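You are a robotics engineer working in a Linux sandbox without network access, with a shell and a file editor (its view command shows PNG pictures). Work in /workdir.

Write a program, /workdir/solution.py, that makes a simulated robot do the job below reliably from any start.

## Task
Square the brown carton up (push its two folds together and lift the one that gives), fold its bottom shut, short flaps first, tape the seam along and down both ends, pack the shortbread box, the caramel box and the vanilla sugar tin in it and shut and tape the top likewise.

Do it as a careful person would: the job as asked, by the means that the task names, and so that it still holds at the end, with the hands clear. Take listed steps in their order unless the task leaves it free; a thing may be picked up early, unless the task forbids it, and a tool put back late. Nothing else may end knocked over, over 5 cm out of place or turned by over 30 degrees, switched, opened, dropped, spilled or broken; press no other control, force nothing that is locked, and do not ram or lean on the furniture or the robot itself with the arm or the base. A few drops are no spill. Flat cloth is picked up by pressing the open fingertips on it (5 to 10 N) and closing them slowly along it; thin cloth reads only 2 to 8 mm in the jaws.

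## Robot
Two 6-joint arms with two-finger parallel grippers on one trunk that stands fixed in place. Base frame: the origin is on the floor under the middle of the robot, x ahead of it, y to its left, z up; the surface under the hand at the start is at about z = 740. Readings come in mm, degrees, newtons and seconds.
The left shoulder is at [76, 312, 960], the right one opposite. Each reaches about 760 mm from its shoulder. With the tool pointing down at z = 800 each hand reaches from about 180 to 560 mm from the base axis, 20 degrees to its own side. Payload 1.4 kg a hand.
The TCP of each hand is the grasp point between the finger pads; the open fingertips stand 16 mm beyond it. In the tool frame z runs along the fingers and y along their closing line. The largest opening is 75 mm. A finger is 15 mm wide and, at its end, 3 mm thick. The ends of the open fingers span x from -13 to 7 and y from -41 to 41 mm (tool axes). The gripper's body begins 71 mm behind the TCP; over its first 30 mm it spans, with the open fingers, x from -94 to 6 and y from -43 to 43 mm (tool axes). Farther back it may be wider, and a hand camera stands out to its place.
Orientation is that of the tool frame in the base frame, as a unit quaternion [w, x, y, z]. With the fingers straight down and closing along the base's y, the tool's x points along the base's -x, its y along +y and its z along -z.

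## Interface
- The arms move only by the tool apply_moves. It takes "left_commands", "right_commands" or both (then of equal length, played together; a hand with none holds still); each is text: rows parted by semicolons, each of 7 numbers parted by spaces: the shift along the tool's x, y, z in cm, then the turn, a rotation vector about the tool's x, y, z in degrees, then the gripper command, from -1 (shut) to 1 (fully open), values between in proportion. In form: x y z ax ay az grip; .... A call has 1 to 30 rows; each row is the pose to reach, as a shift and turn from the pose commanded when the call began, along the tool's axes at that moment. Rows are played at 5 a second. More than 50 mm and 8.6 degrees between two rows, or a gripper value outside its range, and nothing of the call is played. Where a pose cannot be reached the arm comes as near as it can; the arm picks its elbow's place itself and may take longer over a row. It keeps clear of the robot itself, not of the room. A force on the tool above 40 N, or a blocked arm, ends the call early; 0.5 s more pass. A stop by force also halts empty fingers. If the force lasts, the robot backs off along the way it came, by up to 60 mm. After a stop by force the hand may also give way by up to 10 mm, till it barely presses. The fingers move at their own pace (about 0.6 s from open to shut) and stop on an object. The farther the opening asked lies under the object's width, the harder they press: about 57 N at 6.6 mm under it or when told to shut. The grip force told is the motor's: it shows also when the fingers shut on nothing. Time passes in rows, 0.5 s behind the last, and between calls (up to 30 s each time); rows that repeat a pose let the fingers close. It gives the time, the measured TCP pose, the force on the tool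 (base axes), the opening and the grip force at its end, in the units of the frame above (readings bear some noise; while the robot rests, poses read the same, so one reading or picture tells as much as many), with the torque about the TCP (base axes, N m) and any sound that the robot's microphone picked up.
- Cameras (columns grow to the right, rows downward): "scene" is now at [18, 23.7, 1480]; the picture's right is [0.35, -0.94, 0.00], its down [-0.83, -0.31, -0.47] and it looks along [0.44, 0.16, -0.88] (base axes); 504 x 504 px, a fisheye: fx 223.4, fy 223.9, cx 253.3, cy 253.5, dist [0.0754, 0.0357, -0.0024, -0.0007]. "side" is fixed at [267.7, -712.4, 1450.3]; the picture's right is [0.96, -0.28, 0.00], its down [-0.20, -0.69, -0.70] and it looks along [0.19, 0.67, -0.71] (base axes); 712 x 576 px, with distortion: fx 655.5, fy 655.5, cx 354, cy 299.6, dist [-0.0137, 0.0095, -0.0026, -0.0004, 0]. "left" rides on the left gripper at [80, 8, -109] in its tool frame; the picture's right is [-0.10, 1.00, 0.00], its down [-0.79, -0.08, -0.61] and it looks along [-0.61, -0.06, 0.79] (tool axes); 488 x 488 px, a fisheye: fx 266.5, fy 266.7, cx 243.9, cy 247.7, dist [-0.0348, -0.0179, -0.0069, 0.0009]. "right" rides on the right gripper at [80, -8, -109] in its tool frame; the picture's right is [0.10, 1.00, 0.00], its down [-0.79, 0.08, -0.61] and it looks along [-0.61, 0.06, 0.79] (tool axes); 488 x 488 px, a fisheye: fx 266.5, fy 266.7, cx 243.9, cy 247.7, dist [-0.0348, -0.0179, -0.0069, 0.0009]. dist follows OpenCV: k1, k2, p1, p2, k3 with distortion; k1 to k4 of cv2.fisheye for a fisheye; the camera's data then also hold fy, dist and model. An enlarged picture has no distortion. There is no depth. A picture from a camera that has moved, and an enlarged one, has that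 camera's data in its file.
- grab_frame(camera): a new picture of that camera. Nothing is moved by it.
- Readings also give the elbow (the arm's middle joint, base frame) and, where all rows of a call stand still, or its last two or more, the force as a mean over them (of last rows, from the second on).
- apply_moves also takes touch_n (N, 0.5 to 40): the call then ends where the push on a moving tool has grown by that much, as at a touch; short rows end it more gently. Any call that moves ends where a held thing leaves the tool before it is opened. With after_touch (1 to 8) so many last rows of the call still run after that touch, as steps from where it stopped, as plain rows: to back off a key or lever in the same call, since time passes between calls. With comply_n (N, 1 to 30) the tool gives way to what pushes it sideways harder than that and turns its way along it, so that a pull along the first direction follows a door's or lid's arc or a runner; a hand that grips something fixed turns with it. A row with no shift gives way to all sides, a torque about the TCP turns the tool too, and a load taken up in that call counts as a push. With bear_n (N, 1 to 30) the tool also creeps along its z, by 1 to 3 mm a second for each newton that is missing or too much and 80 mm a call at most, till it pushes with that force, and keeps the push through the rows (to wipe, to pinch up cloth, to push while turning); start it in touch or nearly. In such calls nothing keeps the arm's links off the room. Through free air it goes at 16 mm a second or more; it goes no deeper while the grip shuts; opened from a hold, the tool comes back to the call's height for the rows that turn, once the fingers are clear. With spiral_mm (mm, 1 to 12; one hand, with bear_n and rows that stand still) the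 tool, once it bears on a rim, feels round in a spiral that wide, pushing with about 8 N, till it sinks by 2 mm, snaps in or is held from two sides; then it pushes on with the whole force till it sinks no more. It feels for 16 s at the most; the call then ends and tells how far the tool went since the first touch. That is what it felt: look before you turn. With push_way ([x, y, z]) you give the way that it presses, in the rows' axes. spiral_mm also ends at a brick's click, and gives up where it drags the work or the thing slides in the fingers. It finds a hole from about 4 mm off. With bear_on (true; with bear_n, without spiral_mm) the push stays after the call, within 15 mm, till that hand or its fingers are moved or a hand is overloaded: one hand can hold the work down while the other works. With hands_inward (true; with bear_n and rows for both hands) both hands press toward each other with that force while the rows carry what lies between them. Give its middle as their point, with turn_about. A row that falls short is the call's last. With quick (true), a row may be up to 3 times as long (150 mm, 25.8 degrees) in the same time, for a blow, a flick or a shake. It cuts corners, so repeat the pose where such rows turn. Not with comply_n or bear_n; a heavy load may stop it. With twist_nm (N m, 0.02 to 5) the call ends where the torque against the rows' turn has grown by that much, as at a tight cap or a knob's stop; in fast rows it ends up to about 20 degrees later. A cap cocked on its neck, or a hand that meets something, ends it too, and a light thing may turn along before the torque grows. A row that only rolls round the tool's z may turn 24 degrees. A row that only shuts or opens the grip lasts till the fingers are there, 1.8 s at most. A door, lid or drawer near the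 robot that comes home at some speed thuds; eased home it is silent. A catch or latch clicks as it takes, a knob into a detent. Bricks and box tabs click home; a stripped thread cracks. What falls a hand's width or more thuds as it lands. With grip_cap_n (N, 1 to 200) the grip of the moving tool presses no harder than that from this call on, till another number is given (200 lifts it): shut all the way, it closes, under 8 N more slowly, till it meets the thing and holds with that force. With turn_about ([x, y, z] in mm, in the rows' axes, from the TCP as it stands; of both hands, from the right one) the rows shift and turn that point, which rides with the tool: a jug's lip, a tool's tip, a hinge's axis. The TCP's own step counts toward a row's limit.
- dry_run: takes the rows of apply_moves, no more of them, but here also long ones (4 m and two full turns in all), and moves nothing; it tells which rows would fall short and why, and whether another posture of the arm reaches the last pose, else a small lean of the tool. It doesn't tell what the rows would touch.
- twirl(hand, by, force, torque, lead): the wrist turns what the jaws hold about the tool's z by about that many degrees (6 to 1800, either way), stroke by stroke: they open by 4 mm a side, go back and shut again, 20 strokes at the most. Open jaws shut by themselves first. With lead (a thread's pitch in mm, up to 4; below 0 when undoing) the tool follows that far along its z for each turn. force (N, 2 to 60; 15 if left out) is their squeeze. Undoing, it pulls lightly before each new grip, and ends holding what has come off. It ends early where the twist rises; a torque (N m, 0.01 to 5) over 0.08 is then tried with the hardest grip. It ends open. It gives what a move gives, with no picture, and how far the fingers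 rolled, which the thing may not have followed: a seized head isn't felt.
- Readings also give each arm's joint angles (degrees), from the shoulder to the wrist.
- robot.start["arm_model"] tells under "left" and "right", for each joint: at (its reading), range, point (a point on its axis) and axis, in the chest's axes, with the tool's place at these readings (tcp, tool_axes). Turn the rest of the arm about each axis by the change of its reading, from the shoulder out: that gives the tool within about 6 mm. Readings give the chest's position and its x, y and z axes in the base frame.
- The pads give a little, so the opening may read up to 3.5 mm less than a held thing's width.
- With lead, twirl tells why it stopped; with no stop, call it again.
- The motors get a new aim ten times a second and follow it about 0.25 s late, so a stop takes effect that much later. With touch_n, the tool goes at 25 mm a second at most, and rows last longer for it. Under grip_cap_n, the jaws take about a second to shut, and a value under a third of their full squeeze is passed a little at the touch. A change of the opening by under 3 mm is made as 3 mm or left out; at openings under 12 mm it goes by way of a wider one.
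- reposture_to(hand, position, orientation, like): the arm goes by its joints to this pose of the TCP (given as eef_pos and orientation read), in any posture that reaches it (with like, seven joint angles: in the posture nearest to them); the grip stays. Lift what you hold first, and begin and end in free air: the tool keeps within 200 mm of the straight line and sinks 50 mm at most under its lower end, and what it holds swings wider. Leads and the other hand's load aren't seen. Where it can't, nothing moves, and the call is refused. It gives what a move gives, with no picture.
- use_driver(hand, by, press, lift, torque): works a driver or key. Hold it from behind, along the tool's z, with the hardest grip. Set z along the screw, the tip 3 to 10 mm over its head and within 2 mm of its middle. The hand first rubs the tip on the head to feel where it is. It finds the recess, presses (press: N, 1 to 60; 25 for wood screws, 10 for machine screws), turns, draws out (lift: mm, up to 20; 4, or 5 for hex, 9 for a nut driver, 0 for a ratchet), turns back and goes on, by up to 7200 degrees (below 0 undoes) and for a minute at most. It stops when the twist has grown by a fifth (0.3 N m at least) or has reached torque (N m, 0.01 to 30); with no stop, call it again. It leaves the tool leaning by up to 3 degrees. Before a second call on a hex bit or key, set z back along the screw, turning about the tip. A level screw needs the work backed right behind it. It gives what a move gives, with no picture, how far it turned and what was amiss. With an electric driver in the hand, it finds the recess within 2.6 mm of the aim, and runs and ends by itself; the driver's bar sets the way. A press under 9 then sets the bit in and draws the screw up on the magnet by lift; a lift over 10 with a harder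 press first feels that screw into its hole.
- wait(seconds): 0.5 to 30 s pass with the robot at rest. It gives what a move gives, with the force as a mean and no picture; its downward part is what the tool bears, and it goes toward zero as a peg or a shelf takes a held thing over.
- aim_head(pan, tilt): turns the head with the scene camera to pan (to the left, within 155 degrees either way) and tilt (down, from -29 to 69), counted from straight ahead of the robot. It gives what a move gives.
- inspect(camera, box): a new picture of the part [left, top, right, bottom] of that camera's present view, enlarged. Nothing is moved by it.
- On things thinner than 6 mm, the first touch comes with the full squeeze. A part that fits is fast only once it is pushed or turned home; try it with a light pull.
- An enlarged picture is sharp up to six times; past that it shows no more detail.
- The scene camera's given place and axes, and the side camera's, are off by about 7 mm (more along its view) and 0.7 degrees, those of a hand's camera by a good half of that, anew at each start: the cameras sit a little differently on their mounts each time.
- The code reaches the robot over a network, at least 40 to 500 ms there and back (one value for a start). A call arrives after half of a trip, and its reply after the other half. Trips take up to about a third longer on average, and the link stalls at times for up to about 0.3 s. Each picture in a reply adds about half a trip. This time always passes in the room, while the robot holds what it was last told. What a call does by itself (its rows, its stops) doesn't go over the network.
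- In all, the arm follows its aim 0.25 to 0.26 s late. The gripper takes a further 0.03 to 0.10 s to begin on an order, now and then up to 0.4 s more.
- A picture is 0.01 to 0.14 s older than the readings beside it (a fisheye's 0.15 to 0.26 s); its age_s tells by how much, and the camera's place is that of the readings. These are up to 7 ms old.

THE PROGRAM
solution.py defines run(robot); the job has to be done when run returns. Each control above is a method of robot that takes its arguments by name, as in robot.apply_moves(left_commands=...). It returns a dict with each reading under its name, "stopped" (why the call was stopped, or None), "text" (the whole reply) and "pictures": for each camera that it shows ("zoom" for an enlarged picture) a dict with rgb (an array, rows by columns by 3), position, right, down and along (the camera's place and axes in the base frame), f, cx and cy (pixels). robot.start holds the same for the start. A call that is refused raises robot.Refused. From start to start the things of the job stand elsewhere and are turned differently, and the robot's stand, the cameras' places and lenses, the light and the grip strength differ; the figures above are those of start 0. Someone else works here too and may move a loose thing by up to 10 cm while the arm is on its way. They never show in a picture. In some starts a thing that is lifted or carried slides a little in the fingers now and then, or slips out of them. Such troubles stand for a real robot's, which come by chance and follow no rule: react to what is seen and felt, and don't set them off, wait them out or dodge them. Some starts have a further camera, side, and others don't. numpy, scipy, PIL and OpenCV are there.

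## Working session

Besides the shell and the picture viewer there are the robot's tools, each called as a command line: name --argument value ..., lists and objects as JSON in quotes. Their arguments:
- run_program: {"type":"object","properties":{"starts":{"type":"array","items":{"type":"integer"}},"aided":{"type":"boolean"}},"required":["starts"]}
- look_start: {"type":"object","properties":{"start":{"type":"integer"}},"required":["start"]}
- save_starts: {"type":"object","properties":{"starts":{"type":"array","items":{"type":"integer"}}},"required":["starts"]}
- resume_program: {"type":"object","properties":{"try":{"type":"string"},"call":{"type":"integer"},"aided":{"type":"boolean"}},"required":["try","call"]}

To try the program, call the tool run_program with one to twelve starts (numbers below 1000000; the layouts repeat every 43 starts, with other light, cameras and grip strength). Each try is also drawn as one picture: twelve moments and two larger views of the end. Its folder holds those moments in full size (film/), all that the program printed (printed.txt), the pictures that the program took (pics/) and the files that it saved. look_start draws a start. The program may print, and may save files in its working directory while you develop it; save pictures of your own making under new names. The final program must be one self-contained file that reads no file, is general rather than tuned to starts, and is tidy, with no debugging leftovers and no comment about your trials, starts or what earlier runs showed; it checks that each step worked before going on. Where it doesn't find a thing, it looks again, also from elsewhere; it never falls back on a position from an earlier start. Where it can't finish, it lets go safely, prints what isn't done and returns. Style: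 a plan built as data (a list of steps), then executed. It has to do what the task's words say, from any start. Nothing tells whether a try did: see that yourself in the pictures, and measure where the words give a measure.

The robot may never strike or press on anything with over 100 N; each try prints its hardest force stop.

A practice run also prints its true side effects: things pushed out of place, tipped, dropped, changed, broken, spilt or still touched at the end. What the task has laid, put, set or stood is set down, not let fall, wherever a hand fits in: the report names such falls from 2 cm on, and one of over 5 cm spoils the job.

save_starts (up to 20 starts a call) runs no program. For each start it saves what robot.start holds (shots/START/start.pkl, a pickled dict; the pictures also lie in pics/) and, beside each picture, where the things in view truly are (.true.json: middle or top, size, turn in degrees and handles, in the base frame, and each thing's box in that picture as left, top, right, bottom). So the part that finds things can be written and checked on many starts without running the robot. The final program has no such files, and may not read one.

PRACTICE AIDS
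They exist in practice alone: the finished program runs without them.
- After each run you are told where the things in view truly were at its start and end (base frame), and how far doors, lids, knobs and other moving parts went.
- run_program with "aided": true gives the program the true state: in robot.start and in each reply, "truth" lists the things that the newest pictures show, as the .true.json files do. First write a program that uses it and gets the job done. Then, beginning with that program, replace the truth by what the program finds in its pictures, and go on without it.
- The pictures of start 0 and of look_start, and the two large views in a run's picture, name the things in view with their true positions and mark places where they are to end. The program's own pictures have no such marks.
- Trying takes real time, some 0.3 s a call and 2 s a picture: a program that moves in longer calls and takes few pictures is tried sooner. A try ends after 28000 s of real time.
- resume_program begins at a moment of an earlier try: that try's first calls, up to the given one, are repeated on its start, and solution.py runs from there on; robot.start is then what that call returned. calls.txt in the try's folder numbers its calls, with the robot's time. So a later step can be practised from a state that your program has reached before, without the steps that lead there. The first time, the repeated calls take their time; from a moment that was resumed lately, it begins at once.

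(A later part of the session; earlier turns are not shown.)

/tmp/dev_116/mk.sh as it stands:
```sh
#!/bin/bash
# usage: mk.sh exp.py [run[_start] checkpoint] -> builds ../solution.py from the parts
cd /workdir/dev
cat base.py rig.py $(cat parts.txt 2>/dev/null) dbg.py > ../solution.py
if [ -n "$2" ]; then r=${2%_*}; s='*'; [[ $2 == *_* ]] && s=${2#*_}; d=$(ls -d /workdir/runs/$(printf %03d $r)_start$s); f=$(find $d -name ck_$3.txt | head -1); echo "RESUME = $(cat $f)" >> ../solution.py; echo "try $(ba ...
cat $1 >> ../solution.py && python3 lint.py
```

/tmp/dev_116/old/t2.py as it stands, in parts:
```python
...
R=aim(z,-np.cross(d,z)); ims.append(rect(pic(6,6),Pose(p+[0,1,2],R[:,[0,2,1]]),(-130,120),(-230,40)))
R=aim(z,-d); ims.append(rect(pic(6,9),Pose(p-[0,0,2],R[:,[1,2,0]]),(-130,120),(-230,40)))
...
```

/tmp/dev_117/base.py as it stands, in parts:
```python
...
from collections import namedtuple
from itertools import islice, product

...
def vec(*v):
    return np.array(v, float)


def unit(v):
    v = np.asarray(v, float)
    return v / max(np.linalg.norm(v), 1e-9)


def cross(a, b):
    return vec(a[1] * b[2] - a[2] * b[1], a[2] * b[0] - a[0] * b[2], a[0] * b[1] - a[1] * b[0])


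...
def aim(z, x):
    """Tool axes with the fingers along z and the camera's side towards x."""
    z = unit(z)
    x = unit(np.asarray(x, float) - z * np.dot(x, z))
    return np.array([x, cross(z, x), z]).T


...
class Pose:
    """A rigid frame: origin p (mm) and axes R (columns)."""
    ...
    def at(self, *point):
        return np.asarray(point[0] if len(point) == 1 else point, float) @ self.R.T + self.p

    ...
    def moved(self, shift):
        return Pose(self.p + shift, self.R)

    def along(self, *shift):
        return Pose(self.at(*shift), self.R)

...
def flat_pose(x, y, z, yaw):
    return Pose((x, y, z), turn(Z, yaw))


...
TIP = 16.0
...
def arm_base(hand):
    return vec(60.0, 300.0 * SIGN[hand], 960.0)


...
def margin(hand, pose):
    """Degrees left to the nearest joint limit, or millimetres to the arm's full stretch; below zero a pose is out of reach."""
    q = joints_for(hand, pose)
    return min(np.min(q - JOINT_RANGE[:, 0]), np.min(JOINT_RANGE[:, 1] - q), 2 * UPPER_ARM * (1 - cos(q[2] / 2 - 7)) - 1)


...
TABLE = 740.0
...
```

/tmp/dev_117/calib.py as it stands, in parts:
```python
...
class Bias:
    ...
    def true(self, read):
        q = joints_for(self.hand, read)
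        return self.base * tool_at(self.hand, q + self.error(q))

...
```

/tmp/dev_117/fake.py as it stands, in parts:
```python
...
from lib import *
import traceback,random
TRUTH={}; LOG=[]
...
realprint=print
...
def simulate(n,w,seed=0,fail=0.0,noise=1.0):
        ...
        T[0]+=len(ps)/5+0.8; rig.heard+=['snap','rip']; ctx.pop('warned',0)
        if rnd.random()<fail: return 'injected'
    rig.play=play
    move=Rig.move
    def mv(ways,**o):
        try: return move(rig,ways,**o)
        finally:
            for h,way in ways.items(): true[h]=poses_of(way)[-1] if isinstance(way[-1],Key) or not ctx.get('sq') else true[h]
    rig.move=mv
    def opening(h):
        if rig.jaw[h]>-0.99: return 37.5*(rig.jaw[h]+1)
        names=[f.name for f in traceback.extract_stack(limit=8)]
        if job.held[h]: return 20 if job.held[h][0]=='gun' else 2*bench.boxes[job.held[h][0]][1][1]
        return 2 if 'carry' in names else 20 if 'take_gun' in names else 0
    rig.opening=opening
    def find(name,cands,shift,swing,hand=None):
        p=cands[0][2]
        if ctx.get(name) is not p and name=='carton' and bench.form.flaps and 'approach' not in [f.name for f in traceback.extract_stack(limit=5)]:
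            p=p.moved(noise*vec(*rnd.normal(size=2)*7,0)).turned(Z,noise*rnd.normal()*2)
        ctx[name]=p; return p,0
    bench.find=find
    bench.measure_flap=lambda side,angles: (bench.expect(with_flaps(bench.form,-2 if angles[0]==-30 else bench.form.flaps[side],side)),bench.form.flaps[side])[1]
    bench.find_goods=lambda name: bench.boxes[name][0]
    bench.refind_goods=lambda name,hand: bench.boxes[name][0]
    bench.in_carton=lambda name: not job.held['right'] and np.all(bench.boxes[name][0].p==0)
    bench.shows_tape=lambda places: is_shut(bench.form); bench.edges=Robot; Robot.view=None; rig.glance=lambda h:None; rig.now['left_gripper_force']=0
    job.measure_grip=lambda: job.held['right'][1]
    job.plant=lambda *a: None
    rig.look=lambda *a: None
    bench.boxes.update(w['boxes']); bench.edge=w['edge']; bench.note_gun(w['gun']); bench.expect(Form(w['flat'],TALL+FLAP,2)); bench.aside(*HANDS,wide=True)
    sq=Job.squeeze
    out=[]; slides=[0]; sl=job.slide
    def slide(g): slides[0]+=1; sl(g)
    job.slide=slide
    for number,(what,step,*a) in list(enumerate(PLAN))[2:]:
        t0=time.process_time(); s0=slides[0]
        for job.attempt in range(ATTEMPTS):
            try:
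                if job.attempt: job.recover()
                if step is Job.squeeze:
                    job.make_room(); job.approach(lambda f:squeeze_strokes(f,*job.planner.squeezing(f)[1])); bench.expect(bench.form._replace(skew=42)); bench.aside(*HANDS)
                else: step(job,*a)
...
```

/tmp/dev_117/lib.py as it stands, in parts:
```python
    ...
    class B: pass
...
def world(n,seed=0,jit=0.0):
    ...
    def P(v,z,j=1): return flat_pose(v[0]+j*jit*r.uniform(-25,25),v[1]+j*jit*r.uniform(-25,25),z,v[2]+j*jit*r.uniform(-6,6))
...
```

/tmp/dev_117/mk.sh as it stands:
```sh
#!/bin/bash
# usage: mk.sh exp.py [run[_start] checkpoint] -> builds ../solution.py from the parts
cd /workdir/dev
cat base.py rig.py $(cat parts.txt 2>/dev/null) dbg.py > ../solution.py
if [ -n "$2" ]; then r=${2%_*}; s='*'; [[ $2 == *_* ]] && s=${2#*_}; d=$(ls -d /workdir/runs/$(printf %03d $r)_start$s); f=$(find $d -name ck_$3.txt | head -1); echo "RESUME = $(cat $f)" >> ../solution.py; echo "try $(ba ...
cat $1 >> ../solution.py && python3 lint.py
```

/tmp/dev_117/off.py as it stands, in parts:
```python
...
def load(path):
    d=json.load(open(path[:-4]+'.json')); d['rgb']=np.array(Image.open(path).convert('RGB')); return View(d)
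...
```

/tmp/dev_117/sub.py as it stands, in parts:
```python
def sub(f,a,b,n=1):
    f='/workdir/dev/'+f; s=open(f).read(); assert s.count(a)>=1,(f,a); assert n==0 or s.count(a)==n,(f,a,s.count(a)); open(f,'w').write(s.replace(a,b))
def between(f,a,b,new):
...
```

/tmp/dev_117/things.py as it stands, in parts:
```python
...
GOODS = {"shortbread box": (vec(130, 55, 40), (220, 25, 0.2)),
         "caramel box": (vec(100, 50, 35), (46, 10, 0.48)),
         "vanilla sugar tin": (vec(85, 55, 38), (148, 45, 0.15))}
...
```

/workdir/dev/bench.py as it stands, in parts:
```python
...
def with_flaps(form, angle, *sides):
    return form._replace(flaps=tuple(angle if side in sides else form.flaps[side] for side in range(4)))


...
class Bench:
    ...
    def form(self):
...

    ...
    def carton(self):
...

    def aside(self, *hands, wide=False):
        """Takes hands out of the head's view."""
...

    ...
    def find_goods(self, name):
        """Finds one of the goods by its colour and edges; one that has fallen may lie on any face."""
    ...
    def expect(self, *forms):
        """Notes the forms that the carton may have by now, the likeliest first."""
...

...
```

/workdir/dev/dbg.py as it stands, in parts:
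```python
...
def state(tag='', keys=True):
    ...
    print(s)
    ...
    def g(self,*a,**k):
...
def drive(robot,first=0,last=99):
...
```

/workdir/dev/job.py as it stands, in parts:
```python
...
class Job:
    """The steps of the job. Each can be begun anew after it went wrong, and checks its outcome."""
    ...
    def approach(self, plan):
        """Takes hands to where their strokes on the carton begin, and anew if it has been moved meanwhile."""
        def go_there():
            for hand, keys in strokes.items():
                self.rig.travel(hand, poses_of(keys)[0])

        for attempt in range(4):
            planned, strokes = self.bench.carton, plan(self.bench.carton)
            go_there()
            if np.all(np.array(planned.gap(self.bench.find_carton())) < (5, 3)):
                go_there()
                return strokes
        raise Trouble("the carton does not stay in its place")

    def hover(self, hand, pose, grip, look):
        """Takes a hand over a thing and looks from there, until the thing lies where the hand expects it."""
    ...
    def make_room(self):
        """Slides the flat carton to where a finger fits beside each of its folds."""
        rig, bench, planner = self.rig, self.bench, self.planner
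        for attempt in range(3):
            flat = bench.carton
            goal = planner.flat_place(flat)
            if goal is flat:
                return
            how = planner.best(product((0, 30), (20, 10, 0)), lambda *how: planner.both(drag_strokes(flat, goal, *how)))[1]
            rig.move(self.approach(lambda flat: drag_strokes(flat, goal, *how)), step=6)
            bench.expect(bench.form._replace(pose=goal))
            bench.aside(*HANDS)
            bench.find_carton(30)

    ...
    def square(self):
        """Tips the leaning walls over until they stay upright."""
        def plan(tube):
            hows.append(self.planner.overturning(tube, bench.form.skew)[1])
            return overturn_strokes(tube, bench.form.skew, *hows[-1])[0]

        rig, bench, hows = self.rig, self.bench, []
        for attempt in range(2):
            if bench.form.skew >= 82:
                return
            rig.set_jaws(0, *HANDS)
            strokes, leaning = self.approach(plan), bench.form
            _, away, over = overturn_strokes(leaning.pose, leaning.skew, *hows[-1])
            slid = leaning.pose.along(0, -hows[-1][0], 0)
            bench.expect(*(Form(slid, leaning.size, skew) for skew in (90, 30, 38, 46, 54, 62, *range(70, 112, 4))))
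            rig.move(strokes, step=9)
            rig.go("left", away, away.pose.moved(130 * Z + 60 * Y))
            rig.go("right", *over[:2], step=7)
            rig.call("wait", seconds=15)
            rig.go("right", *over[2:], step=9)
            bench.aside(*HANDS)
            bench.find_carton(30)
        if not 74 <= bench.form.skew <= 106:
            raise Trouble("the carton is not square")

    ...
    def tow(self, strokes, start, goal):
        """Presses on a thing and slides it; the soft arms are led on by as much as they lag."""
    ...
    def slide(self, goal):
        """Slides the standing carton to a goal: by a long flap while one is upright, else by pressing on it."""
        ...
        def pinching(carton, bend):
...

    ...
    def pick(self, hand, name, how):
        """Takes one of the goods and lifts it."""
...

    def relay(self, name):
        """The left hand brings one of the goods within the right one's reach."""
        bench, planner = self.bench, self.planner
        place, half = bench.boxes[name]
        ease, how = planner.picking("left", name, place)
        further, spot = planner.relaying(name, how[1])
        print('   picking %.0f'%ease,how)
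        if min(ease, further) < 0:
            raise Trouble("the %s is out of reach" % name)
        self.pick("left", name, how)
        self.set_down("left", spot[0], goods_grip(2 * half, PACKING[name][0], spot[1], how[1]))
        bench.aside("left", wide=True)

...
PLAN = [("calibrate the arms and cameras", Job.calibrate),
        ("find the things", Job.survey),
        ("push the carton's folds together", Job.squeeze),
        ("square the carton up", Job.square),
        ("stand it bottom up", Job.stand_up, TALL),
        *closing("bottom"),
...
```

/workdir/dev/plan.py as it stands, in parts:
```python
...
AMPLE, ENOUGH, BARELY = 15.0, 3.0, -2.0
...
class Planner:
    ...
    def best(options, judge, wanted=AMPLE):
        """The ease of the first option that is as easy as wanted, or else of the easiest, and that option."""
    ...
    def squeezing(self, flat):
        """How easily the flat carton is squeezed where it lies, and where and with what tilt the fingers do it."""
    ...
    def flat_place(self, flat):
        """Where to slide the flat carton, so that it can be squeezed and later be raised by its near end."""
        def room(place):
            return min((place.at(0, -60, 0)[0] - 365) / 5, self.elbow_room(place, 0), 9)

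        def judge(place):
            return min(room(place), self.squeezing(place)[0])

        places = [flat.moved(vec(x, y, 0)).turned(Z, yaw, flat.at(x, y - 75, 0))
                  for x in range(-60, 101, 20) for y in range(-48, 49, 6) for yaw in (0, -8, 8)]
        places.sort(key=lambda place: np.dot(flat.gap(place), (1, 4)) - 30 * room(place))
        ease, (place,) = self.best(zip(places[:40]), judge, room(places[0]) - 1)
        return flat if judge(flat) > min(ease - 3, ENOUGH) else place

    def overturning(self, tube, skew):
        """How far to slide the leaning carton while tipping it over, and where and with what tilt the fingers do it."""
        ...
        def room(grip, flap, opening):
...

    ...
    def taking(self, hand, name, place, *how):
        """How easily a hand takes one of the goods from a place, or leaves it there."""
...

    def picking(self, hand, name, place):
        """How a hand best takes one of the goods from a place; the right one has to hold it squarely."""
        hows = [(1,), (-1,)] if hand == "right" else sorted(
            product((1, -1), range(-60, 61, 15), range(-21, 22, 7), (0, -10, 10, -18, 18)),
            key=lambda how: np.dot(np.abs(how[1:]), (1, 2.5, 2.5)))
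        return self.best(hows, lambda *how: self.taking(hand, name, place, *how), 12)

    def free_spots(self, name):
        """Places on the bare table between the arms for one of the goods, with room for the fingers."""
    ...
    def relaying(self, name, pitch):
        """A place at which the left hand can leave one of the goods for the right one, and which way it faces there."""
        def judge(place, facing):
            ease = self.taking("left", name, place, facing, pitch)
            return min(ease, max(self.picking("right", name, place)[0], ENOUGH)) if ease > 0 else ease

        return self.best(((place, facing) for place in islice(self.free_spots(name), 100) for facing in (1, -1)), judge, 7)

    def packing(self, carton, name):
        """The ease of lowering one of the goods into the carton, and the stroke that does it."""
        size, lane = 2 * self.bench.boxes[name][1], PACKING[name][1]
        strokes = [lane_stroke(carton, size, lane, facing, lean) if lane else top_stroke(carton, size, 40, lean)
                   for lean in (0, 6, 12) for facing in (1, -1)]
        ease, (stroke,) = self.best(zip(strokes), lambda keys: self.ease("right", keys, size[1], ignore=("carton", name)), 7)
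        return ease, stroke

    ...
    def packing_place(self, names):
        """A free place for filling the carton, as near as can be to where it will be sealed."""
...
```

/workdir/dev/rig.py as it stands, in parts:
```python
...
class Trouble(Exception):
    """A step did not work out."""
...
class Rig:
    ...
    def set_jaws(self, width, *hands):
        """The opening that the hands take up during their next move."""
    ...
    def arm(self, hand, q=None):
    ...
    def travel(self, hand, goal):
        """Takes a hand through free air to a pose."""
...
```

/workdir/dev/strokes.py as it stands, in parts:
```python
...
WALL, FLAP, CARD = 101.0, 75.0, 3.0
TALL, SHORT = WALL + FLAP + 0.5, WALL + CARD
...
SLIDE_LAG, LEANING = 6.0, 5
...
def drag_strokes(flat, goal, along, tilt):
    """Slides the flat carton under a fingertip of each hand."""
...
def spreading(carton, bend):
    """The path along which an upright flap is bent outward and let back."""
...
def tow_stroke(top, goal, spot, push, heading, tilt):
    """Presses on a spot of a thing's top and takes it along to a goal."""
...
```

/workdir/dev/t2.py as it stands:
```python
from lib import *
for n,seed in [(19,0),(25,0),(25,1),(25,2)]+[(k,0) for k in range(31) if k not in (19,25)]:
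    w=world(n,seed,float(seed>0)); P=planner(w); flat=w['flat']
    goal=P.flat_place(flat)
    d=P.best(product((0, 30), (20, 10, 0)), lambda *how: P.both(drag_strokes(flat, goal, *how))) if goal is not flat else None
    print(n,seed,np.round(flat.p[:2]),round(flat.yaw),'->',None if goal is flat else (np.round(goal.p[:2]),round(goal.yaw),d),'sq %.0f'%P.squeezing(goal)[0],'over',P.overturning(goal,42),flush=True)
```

```bash
cd /workdir/dev; cat > ed.py <<'EOF'
from sub import *
sub('job.py','product((0, 30), (20, 10, 0)), lambda','product((0, 30, -40), (20, 10, 0, 35)), lambda')
sub('plan.py','''            return min(room(place), self.squeezing(place)[0])
''','''            ease = min(room(place), self.squeezing(place)[0])
            return min(ease, self.overturning(place, 42)[0] + 4) if ease > 0 else ease
''')
sub('plan.py','ease, (place,) = self.best(zip(places[:40]), judge, room(places[0]) - 1)','ease, (place,) = self.best(zip(places[:30] + places[30:300:9]), judge, room(places[0]) - 1)')
sub('plan.py','''    def packing(self, carton, name):''','''    def drawing(self, name):
        """How the left hand best draws one of the goods nearer: the ease, the stroke, and where its top is and goes."""
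        place, half = self.bench.boxes[name]
        out = unit((place.p - arm_base("left")) * (1, 1, 0))
        top = Pose(place.p + (np.abs(place.R[2]) @ half - 5) * Z, aim(Z, cross(Z, out)))
        goal = top.moved(-50 * out)
        strokes = [tow_stroke(top, goal, (0, 0), 5, 0, tilt) for tilt in range(30, 85, 5)]
        ease, (stroke,) = self.best(zip(strokes), lambda keys: self.ease("left", keys, 25, ignore=[name]), 10)
        return ease, stroke, top, goal

    def packing(self, carton, name):''')
between('job.py','    def relay(self, name):','        self.pick("left", name, how)','''    def draw_near(self, name):
        """Presses on one of the goods that lies too far off to be taken, and draws it toward the left arm."""
        ease, stroke, top, goal = self.planner.drawing(name)
        if ease < BARELY:
            raise Trouble("the %s is out of reach" % name)
        self.rig.set_jaws(25, "left")
        self.rig.travel("left", stroke[0].pose)
        self.tow({"left": stroke}, top, goal)
        self.bench.aside("left", wide=True)
        self.bench.find_goods(name)

    def relay(self, name):
        """The left hand brings one of the goods within the right one's reach, or at least nearer."""
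        bench, planner = self.bench, self.planner
        place, half = bench.boxes[name]
        ease, how = planner.picking("left", name, place)
        further, spot = planner.relaying(name, how[1])
        print('   picking %.0f'%ease,how)
        if min(ease, further) < 0:
            return self.draw_near(name)
''')
sub('job.py','''        for attempt in range(2):
            if planner.picking("right", name, bench.boxes[name][0])[0] < ENOUGH + self.attempt:
                self.relay(name)
        self.pick("right", name, planner.picking("right", name, bench.boxes[name][0])[1])
''','''        for attempt in range(4):
            ease, how = planner.picking("right", name, bench.boxes[name][0])
            if ease >= ENOUGH + self.attempt * (attempt == 0):
                break
            self.relay(name)
        else:
            raise Trouble("the %s is out of the right arm's reach" % name)
        self.pick("right", name, how)
''')
sub('fake.py',"    job.plant=lambda *a: None\n","""    job.plant=lambda *a: None
    dn=job.draw_near
    def draw_near(name):
        realprint('  ',n,'draws',name,np.round(bench.boxes[name][0].p)); e,_,t,g=job.planner.drawing(name); dn(name); bench.boxes[name]=bench.boxes[name][0].moved(g.p-t.p),bench.boxes[name][1]
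    job.draw_near=draw_near
    sp=Job.spread
""")
sub('fake.py',"-2 if angles[0]==-30 else","(6 if side%2 and seed%2 else -2) if angles[0]==-30 else")
sub('fake.py',"rig.move=mv","rig.move=mv; rig.tip=lambda h:true[h].at(0,0,TIP)")
EOF
python3 ed.py; grep -n "def aim\b" -A6 base.py; grep -n "def aim(" -A6 base.py; (timeout 200 python3 t2.py > /tmp/t2.txt &) ; sed -i 's/Pool(2)/Pool(int(os.environ.get("NP",2)))/; s/^import traceback,random/import traceback,random,os/' fake.py; NP=1 timeout 200 python3 fake.py 0 0 26 19; cat /tmp/t2.txt | cut -c1-150
```

```text
56:def aim(z, x):
57-    """Tool axes with the fingers along z and the camera's side towards x."""
58-    z = unit(z)
59-    x = unit(np.asarray(x, float) - z * np.dot(x, z))
60-    return np.array([x, cross(z, x), z]).T
61-
62-
56:def aim(z, x):
57-    """Tool axes with the fingers along z and the camera's side towards x."""
58-    z = unit(z)
59-    x = unit(np.asarray(x, float) - z * np.dot(x, z))
60-    return np.array([x, cross(z, x), z]).T
61-
62-
   26 draws vanilla sugar tin [713.  57. 768.]
   26 draws vanilla sugar tin [666.  74. 768.]
   26 draws vanilla sugar tin [619.  92. 768.]
   26 16 pack the vanilla sugar tin TROUBLE the vanilla sugar tin is out of the right arm's reach ['pack']
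26 motion 1197 s; cpu 2:1 3:0 4:2 5:0 6:0 7:0 8:0 9:1 10:1 11:2 12:7s 13:6 14:1 15:1 16:1 17:0 18:0 19:0 20:0 21:0 22:0 23:1 24:0 25:0
19 motion 1205 s; cpu 2:5 3:0 4:2 5:1 6:0 7:0 8:0 9:2 10:2 11:2 12:4s 13:4 14:1 15:1 16:1 17:1 18:0 19:0 20:0 21:1 22:0 23:1 24:0 25:0
19 0 [482. -50.] -26 -> (array([491., -51.]), -18, (15.0, (0, 20))) sq 15 over (np.float64(5.2069962013142685), (100, -25, 35))
25 0 [ 521. -158.] -6 -> None sq 11 over (np.float64(13.316051424157536), (65, -25, 15))
25 1 [ 528. -155.] -8 -> (array([ 508., -155.]), -8, (-50.0, (0, 20))) sq 8 over (np.float64(10.045256020164683), (35, 0, 25))
25 2 [ 531. -160.] -5 -> (array([ 531., -148.]), -5, (-50.0, (0, 20))) sq 10 over (np.float64(10.887703610238361), (65, -25, 15))
0 0 [ 429. -100.] -2 -> None sq 15 over (15.0, (65, 0, 15))
1 0 [507.  -5.] -9 -> None sq 6 over (np.float64(4.791705176255618), (100, -25, 35))
2 0 [ 351. -150.] -2 -> (array([ 400., -139.]), 6, (15.0, (0, 20))) sq 5 over (np.float64(9.924798078404475), (65, -25, 15))
3 0 [ 449. -111.] -6 -> None sq 15 over (15.0, (35, 0, 25))
4 0 [ 493. -158.] 10 -> None sq 14 over (15.0, (35, 0, 15))
5 0 [456.  -9.] 5 -> None sq 6 over (np.float64(9.882168717686394), (100, -25, 25))
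6 0 [ 470. -107.] 8 -> None sq 4 over (np.float64(5.915406436261231), (100, 25, 5))
7 0 [426.  -5.] -6 -> None sq 15 over (np.float64(11.59259225206506), (100, 0, 35))
8 0 [ 486. -108.] 8 -> None sq 13 over (15.0, (65, 0, 15))
9 0 [ 303. -103.] 13 -> (array([ 371., -101.]), 5, (15.0, (30, 0))) sq 6 over (np.float64(12.724268931924449), (65, 0, 15))
10 0 [485. -55.] -3 -> (array([485., -73.]), -3, (15.0, (0, 20))) sq 10 over (np.float64(5.3140038158966405), (100, -25, 35))
11 0 [ 506. -108.] -9 -> None sq 11 over (np.float64(9.151760887857584), (100, -25, 15))
12 0 [ 398. -156.] 0 -> None sq 15 over (np.float64(8.630191351692812), (35, 0, 15))
13 0 [ 491. -153.] 6 -> (array([ 491., -141.]), 6, (15.0, (0, 20))) sq 10 over (15.0, (35, 0, 15))
14 0 [395.  -9.] -12 -> None sq 15 over (np.float64(8.15416693958764), (100, 0, 35))
15 0 [ 353. -156.] -2 -> (array([ 413., -126.]), -2, (15.0, (0, 20))) sq 10 over (np.float64(11.521020973394803), (35, 0, 15))
16 0 [ 498. -106.] 0 -> None sq 15 over (np.float64(8.369200558590364), (65, 0, 15))
17 0 [450. -99.] -15 -> (array([470., -99.]), -15, (15.0, (0, 20))) sq 10 over (np.float64(11.592592252065137), (65, 0, 35))
18 0 [ 425. -106.] -9 -> None sq 10 over (np.float64(10.729379395677597), (65, 0, 15))
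20 0 [ 402. -160.] -8 -> (array([ 422., -178.]), -8, (15.0, (0, 20))) sq 10 over (np.float64(9.649993035125839), (65, 25, 5))
21 0 [305.  -2.] 4 -> (array([405.,  -2.]), 4, (15.0, (0, 0))) sq 10 over (np.float64(10.033974923904566), (100, 0, 15))
22 0 [ 480. -208.] 5 -> None sq 9 over (np.float64(9.057899583146511), (35, 25, 15))
23 0 [ 446. -111.] -1 -> None sq 10 over (np.float64(8.378147994164863), (100, 25, 5))
24 0 [431. -53.] -11 -> None sq 15 over (np.float64(10.052635957367883), (100, 0, 25))
26 0 [ 521. -200.] 7 -> None sq 15 over (15.0, (35, 0, 25))
27 0 [ 392. -108.] 16 -> None sq 7 over (15.0, (65, 0, 15))
28 0 [ 374. -104.] 0 -> (array([ 394., -104.]), 0, (15.0, (0, 20))) sq 8 over (np.float64(8.69974756683574), (65, 0, 15))
29 0 [431. -51.] -20 -> None sq 15 over (np.float64(6.548719885126957), (100, 25, 35))
30 0 [ 512. -104.] 9 -> None sq 6 over (np.float64(8.663696228284113), (65, 0, 35))
```

```bash
cd /workdir/dev; cat > t.py <<'EOF'
from lib import *
w=world(26); P=planner(w); B=P.bench.boxes; name='vanilla sugar tin'
B['carton']=(flat_pose(450,-150,830,130),vec(114,82,90))
g=P.packing_place(list(GOODS)); print(g.p,g.yaw,w['edge']); B['carton']=g.along(0,0,FLAP-TALL/2),vec(114,82,TALL/2)
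for k in ('shortbread box','caramel box'): B[k]=Pose(),B[k][1]
S=list(P.free_spots(name)); print(len(S),sorted({tuple(s.p[:2]) for s in S[:100]}))
for pitch in range(-60,61,15):
    e,(pl,f)=P.relaying(name,pitch); print(pitch,'%.0f'%e,pl.p,round(pl.yaw),f, max(P.taking('left',name,s,f,pitch) for s in S[::3] for f in (1,-1)))
w=world(25,1,1.0); P=planner(w); flat=w['flat']; goal=P.flat_place(flat)
for how in product((0, 30, -40), (20, 10, 0, 35)):
    print(how,[(h,round(P.ease(h,k))) for h,k in drag_strokes(flat,goal,*how).items()])
print([ (h,[round(margin(h,k.pose)) for k in ks]) for h,ks in drag_strokes(flat,goal,0,20).items()])
EOF
timeout 200 python3 t.py
```

```text
[ 465. -170.  844.] 132.0 260.0
612 [(np.float64(310.0), np.float64(0.0)), (np.float64(325.0), np.float64(-15.0)), (np.float64(325.0), np.float64(0.0)), (np.float64(325.0), np.float64(15.0)), (np.float64(340.0), np.float64(-30.0)), (np.float64(340.0), np.float64(-15.0)), (np.float64(340.0), np.float64(0.0)), (np.float64(340.0), np.float64(15.0)), (np.float64(340.0), np.float64(30.0)), (np.float64(355.0), np.float64(-15.0)), (np.float64(355.0), np.float64(0.0)), (np.float64(355.0), np.float64(15.0))]
-60 -19 [355.   0. 759.] 40 1 -13.714070773781373
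-45 -1 [355.  15. 759.] 40 -1 1.7475468957065157
-30 7 [340.   0. 759.] 20 1 15.0
-15 7 [340.   0. 759.] 20 1 15.0
0 11 [325.   0. 759.] 20 1 15.0
15 15 [340.   0. 759.] 60 -1 15.0
30 15 [340.   0. 759.] 40 -1 15.0
45 15 [340.   0. 759.] 60 1 15.0
60 -5 [325.  15. 759.] 80 1 -5.188021535169961
(0, 20) [('left', -50), ('right', 15)]
(0, 10) [('left', -50), ('right', 15)]
(0, 0) [('left', -50), ('right', 15)]
(0, 35) [('left', 15), ('right', 15)]
(30, 20) [('left', -50), ('right', 15)]
(30, 10) [('left', -50), ('right', 15)]
(30, 0) [('left', -50), ('right', 7)]
(30, 35) [('left', 6), ('right', 15)]
(-40, 20) [('left', 11), ('right', 15)]
(-40, 10) [('left', -50), ('right', 15)]
(-40, 0) [('left', -50), ('right', 15)]
(-40, 35) [('left', 15), ('right', 15)]
[('left', [-1, -1, -1, -1, -1, -1]), ('right', [59, 66, 66, 66, 66, 61])]
```

```bash
cd /workdir/dev; cat > ed.py <<'EOF'
from sub import *
sub('job.py','''        ease, how = planner.picking("left", name, place)
        further, spot = planner.relaying(name, how[1])
        print('   picking %.0f'%ease,how)
        if min(ease, further) < 0:
            return self.draw_near(name)
''','''        for steepest in (60, 45, 30):
            ease, how = planner.picking("left", name, place, steepest)
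            further, spot = planner.relaying(name, how[1])
            print('   picking %.0f'%ease,how)
            if min(ease, further) >= 0:
                break
        else:
            return self.draw_near(name)
''')
sub('plan.py','def picking(self, hand, name, place):','def picking(self, hand, name, place, steepest=0):')
sub('plan.py','product((1, -1), range(-60, 61, 15), range','product((1, -1), range(-steepest, steepest + 1, 15), range')
sub('plan.py','''        return self.best(((place, facing) for place in islice(self.free_spots(name), 100) for facing in (1, -1)), judge, 7)
''','''        spots = self.free_spots(name)
        spots = chain(islice(spots, 100), islice(spots, 0, None, 7))
        return self.best(((place, facing) for place in spots for facing in (1, -1)), judge, 7)
''')
sub('base.py','import islice','import chain, islice')
EOF
python3 ed.py; head -22 base.py; (timeout 400 python3 fake.py 0 0 26 19 17 13 1 22 25 12 )
```

```text
import math
import re
from collections import namedtuple
from itertools import chain, islice, product

import cv2
import numpy as np
from scipy import ndimage, optimize
from scipy.spatial.distance import cdist
from scipy.spatial.transform import Rotation

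X, Y, Z = np.eye(3)
HANDS = ("left", "right")
SIGN = {"left": 1.0, "right": -1.0}


# ---------------------------------------------------------------- geometry

def vec(*v):
    return np.array(v, float)


26 motion 1149 s; cpu 2:1 3:0 4:2 5:0 6:0 7:0 8:0 9:1 10:1 11:2 12:7s 13:7 14:1 15:1 16:2 17:0 18:0 19:0 20:0 21:0 22:0 23:1 24:0 25:0
19 motion 1205 s; cpu 2:5 3:0 4:2 5:2 6:0 7:0 8:0 9:2 10:1 11:2 12:4s 13:4 14:1 15:1 16:1 17:1 18:0 19:0 20:0 21:1 22:0 23:1 24:0 25:0
17 motion 1207 s; cpu 2:1 3:0 4:2 5:1 6:0 7:0 8:0 9:1 10:1 11:2 12:5s 13:4 14:1 15:1 16:1 17:1 18:0 19:0 20:0 21:1 22:0 23:1 24:0 25:0
13 motion 1217 s; cpu 2:1 3:0 4:2 5:1 6:0 7:0 8:0 9:2s 10:1 11:2 12:8s 13:7 14:1 15:1 16:1 17:1 18:1 19:0 20:0 21:1 22:0 23:1 24:0 25:0
22 motion 1116 s; cpu 2:1 3:1 4:3 5:0 6:0 7:0 8:0 9:1 10:0 11:1 12:6s 13:4 14:1 15:1 16:1 17:0 18:0 19:0 20:0 21:0 22:0 23:1 24:0 25:0
1 motion 1190 s; cpu 2:1 3:0 4:2 5:1 6:0 7:0 8:0 9:1 10:1 11:2 12:20s 13:4 14:1 15:1 16:1 17:1 18:0 19:0 20:0 21:1 22:0 23:1 24:0 25:0
12 motion 1076 s; cpu 2:1 3:0 4:2 5:0 6:0 7:0 8:0 9:1 10:0 11:1 12:5s 13:5 14:1 15:1 16:0 17:0 18:0 19:0 20:0 21:1 22:0 23:1 24:0 25:0
25 motion 1236 s; cpu 2:2 3:0 4:5 5:1 6:0 7:0 8:0 9:1 10:0 11:1 12:14ss 13:13 14:1 15:1 16:1 17:1 18:0 19:0 20:0 21:6s 22:0 23:1 24:0 25:0
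```

```bash
cd /workdir/dev; cat > e.py <<'EOF'

def run(robot):
    far = [t for t in robot.start['truth'] if t['name'] == 'brown carton'][0]['centre'][0] > 500
    print('FAR', far)
    stand, pack, tape, lay = Job.stand_up, Job.pack, Job.tape, Job.lay_down
    def stand2(job, height):
        stand(job, height)
        if (height == TALL) == far: job.bench.expect(with_flaps(job.bench.form, LEANING, 1, 3))
    def pack2(job, name):
        if 'tin' in name and not job.attempt and job.bench.boxes[name][0].p[1] > 0 and job.bench.boxes[name][0].p[0] > 520:
            print('FORCED DRAW'); job.bench.find_goods(name); job.draw_near(name)
        pack(job, name)
    def tape2(job):
        if not far and not job.attempt and job.bench.form.size == TALL:
            print('FORCED TOW'); job.slide(job.bench.carton.moved(vec(-22, -22, 0))); state()
        tape(job)
    def lay2(job):
        if far and not job.attempt: job.stalls = 1
        lay(job)
    for n, (what, step, *a) in enumerate(PLAN):
        PLAN[n] = (what, {stand: stand2, pack: pack2, tape: tape2, lay: lay2}.get(step, step), *a)
    drive(robot)
EOF
./mk.sh e.py; python3 - <<'EOF'
import json,glob
for s in (22,26,19,25):
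    f=glob.glob('/workdir/shots/%d/pics/*scene*.true.json'%s)
    if f:
        T=json.load(open(f[0])); T=T if isinstance(T,list) else T.get('things',T)
        print(s,[(t['name'],t['centre']) for t in T if t['name'] in('brown carton','vanilla sugar tin')])
EOF
cat > t.py <<'EOF'
from lib import *
w=world(26); P=planner(w); B=P.bench.boxes
for H in (TALL,SHORT):
  for pl in ((450,-150,130),(465,-170,132),(400,-220,115),(370,-120,95)):
    c=flat_pose(*pl[:2],TABLE+H,pl[2]); B['carton']=c,vec(1,1,1)
    print(H,pl,[(s,b,round(r[0]),list(r[2])[0][0]) for s in (1,3) for b in (32,22) for r in [P.pinching(spreading(c,b),[s])]])
EOF
python3 t.py; cp -r /workdir/dev /tmp/dev_118
```

```text
built
22 [('brown carton', [480.0, -207.0, 742.0]), ('vanilla sugar tin', [434.0, 217.0, 768.0])]
26 [('brown carton', [521.0, -199.0, 742.0]), ('vanilla sugar tin', [713.0, 57.0, 768.0])]
19 [('vanilla sugar tin', [626.0, 176.0, 768.0])]
25 [('brown carton', [521.0, -157.0, 742.0]), ('vanilla sugar tin', [434.0, 81.0, 768.0])]
176.5 (450, -150, 130) [(1, 32, 9, 'r'), (1, 22, 9, 'r'), (3, 32, 11, 'l'), (3, 22, 11, 'l')]
176.5 (465, -170, 132) [(1, 32, 12, 'r'), (1, 22, 12, 'r'), (3, 32, 15, 'l'), (3, 22, 15, 'l')]
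176.5 (400, -220, 115) [(1, 32, 15, 'l'), (1, 22, 15, 'l'), (3, 32, 15, 'l'), (3, 22, 15, 'l')]
176.5 (370, -120, 95) [(1, 32, 11, 'r'), (1, 22, 7, 'r'), (3, 32, 14, 'l'), (3, 22, 15, 'l')]
104.0 (450, -150, 130) [(1, 32, 7, 'r'), (1, 22, 8, 'r'), (3, 32, 15, 'l'), (3, 22, 15, 'l')]
104.0 (465, -170, 132) [(1, 32, 14, 'r'), (1, 22, 14, 'r'), (3, 32, 15, 'l'), (3, 22, 15, 'l')]
104.0 (400, -220, 115) [(1, 32, 15, 'r'), (1, 22, 15, 'r'), (3, 32, 13, 'l'), (3, 22, 15, 'l')]
104.0 (370, -120, 95) [(1, 32, 8, 'r'), (1, 22, 15, 'r'), (3, 32, 15, 'l'), (3, 22, 15, 'l')]
```

```bash
cd /workdir/dev; sed -i "s/    far = \[t for t in robot.start\['truth'\] if t\['name'\] == 'brown carton'\]\[0\]\['centre'\]\[0\] > 500/    far = any(t['centre'][0] > 500 for t in robot.start['truth'] if t['name'] == 'brown carton')/" e.py; head -4 e.py; ./mk.sh e.py; nohup sh -c 'NP=1 python3 fake.py 0.02 0 $(seq 0 30) > /tmp/f1.txt 2>&1; NP=1 python3 fake.py 0 2 $(seq 0 30) > /tmp/f2.txt 2>&1' >/dev/null 2>&1 &
```

```text
def run(robot):
    far = any(t['centre'][0] > 500 for t in robot.start['truth'] if t['name'] == 'brown carton')
    print('FAR', far)
built
```

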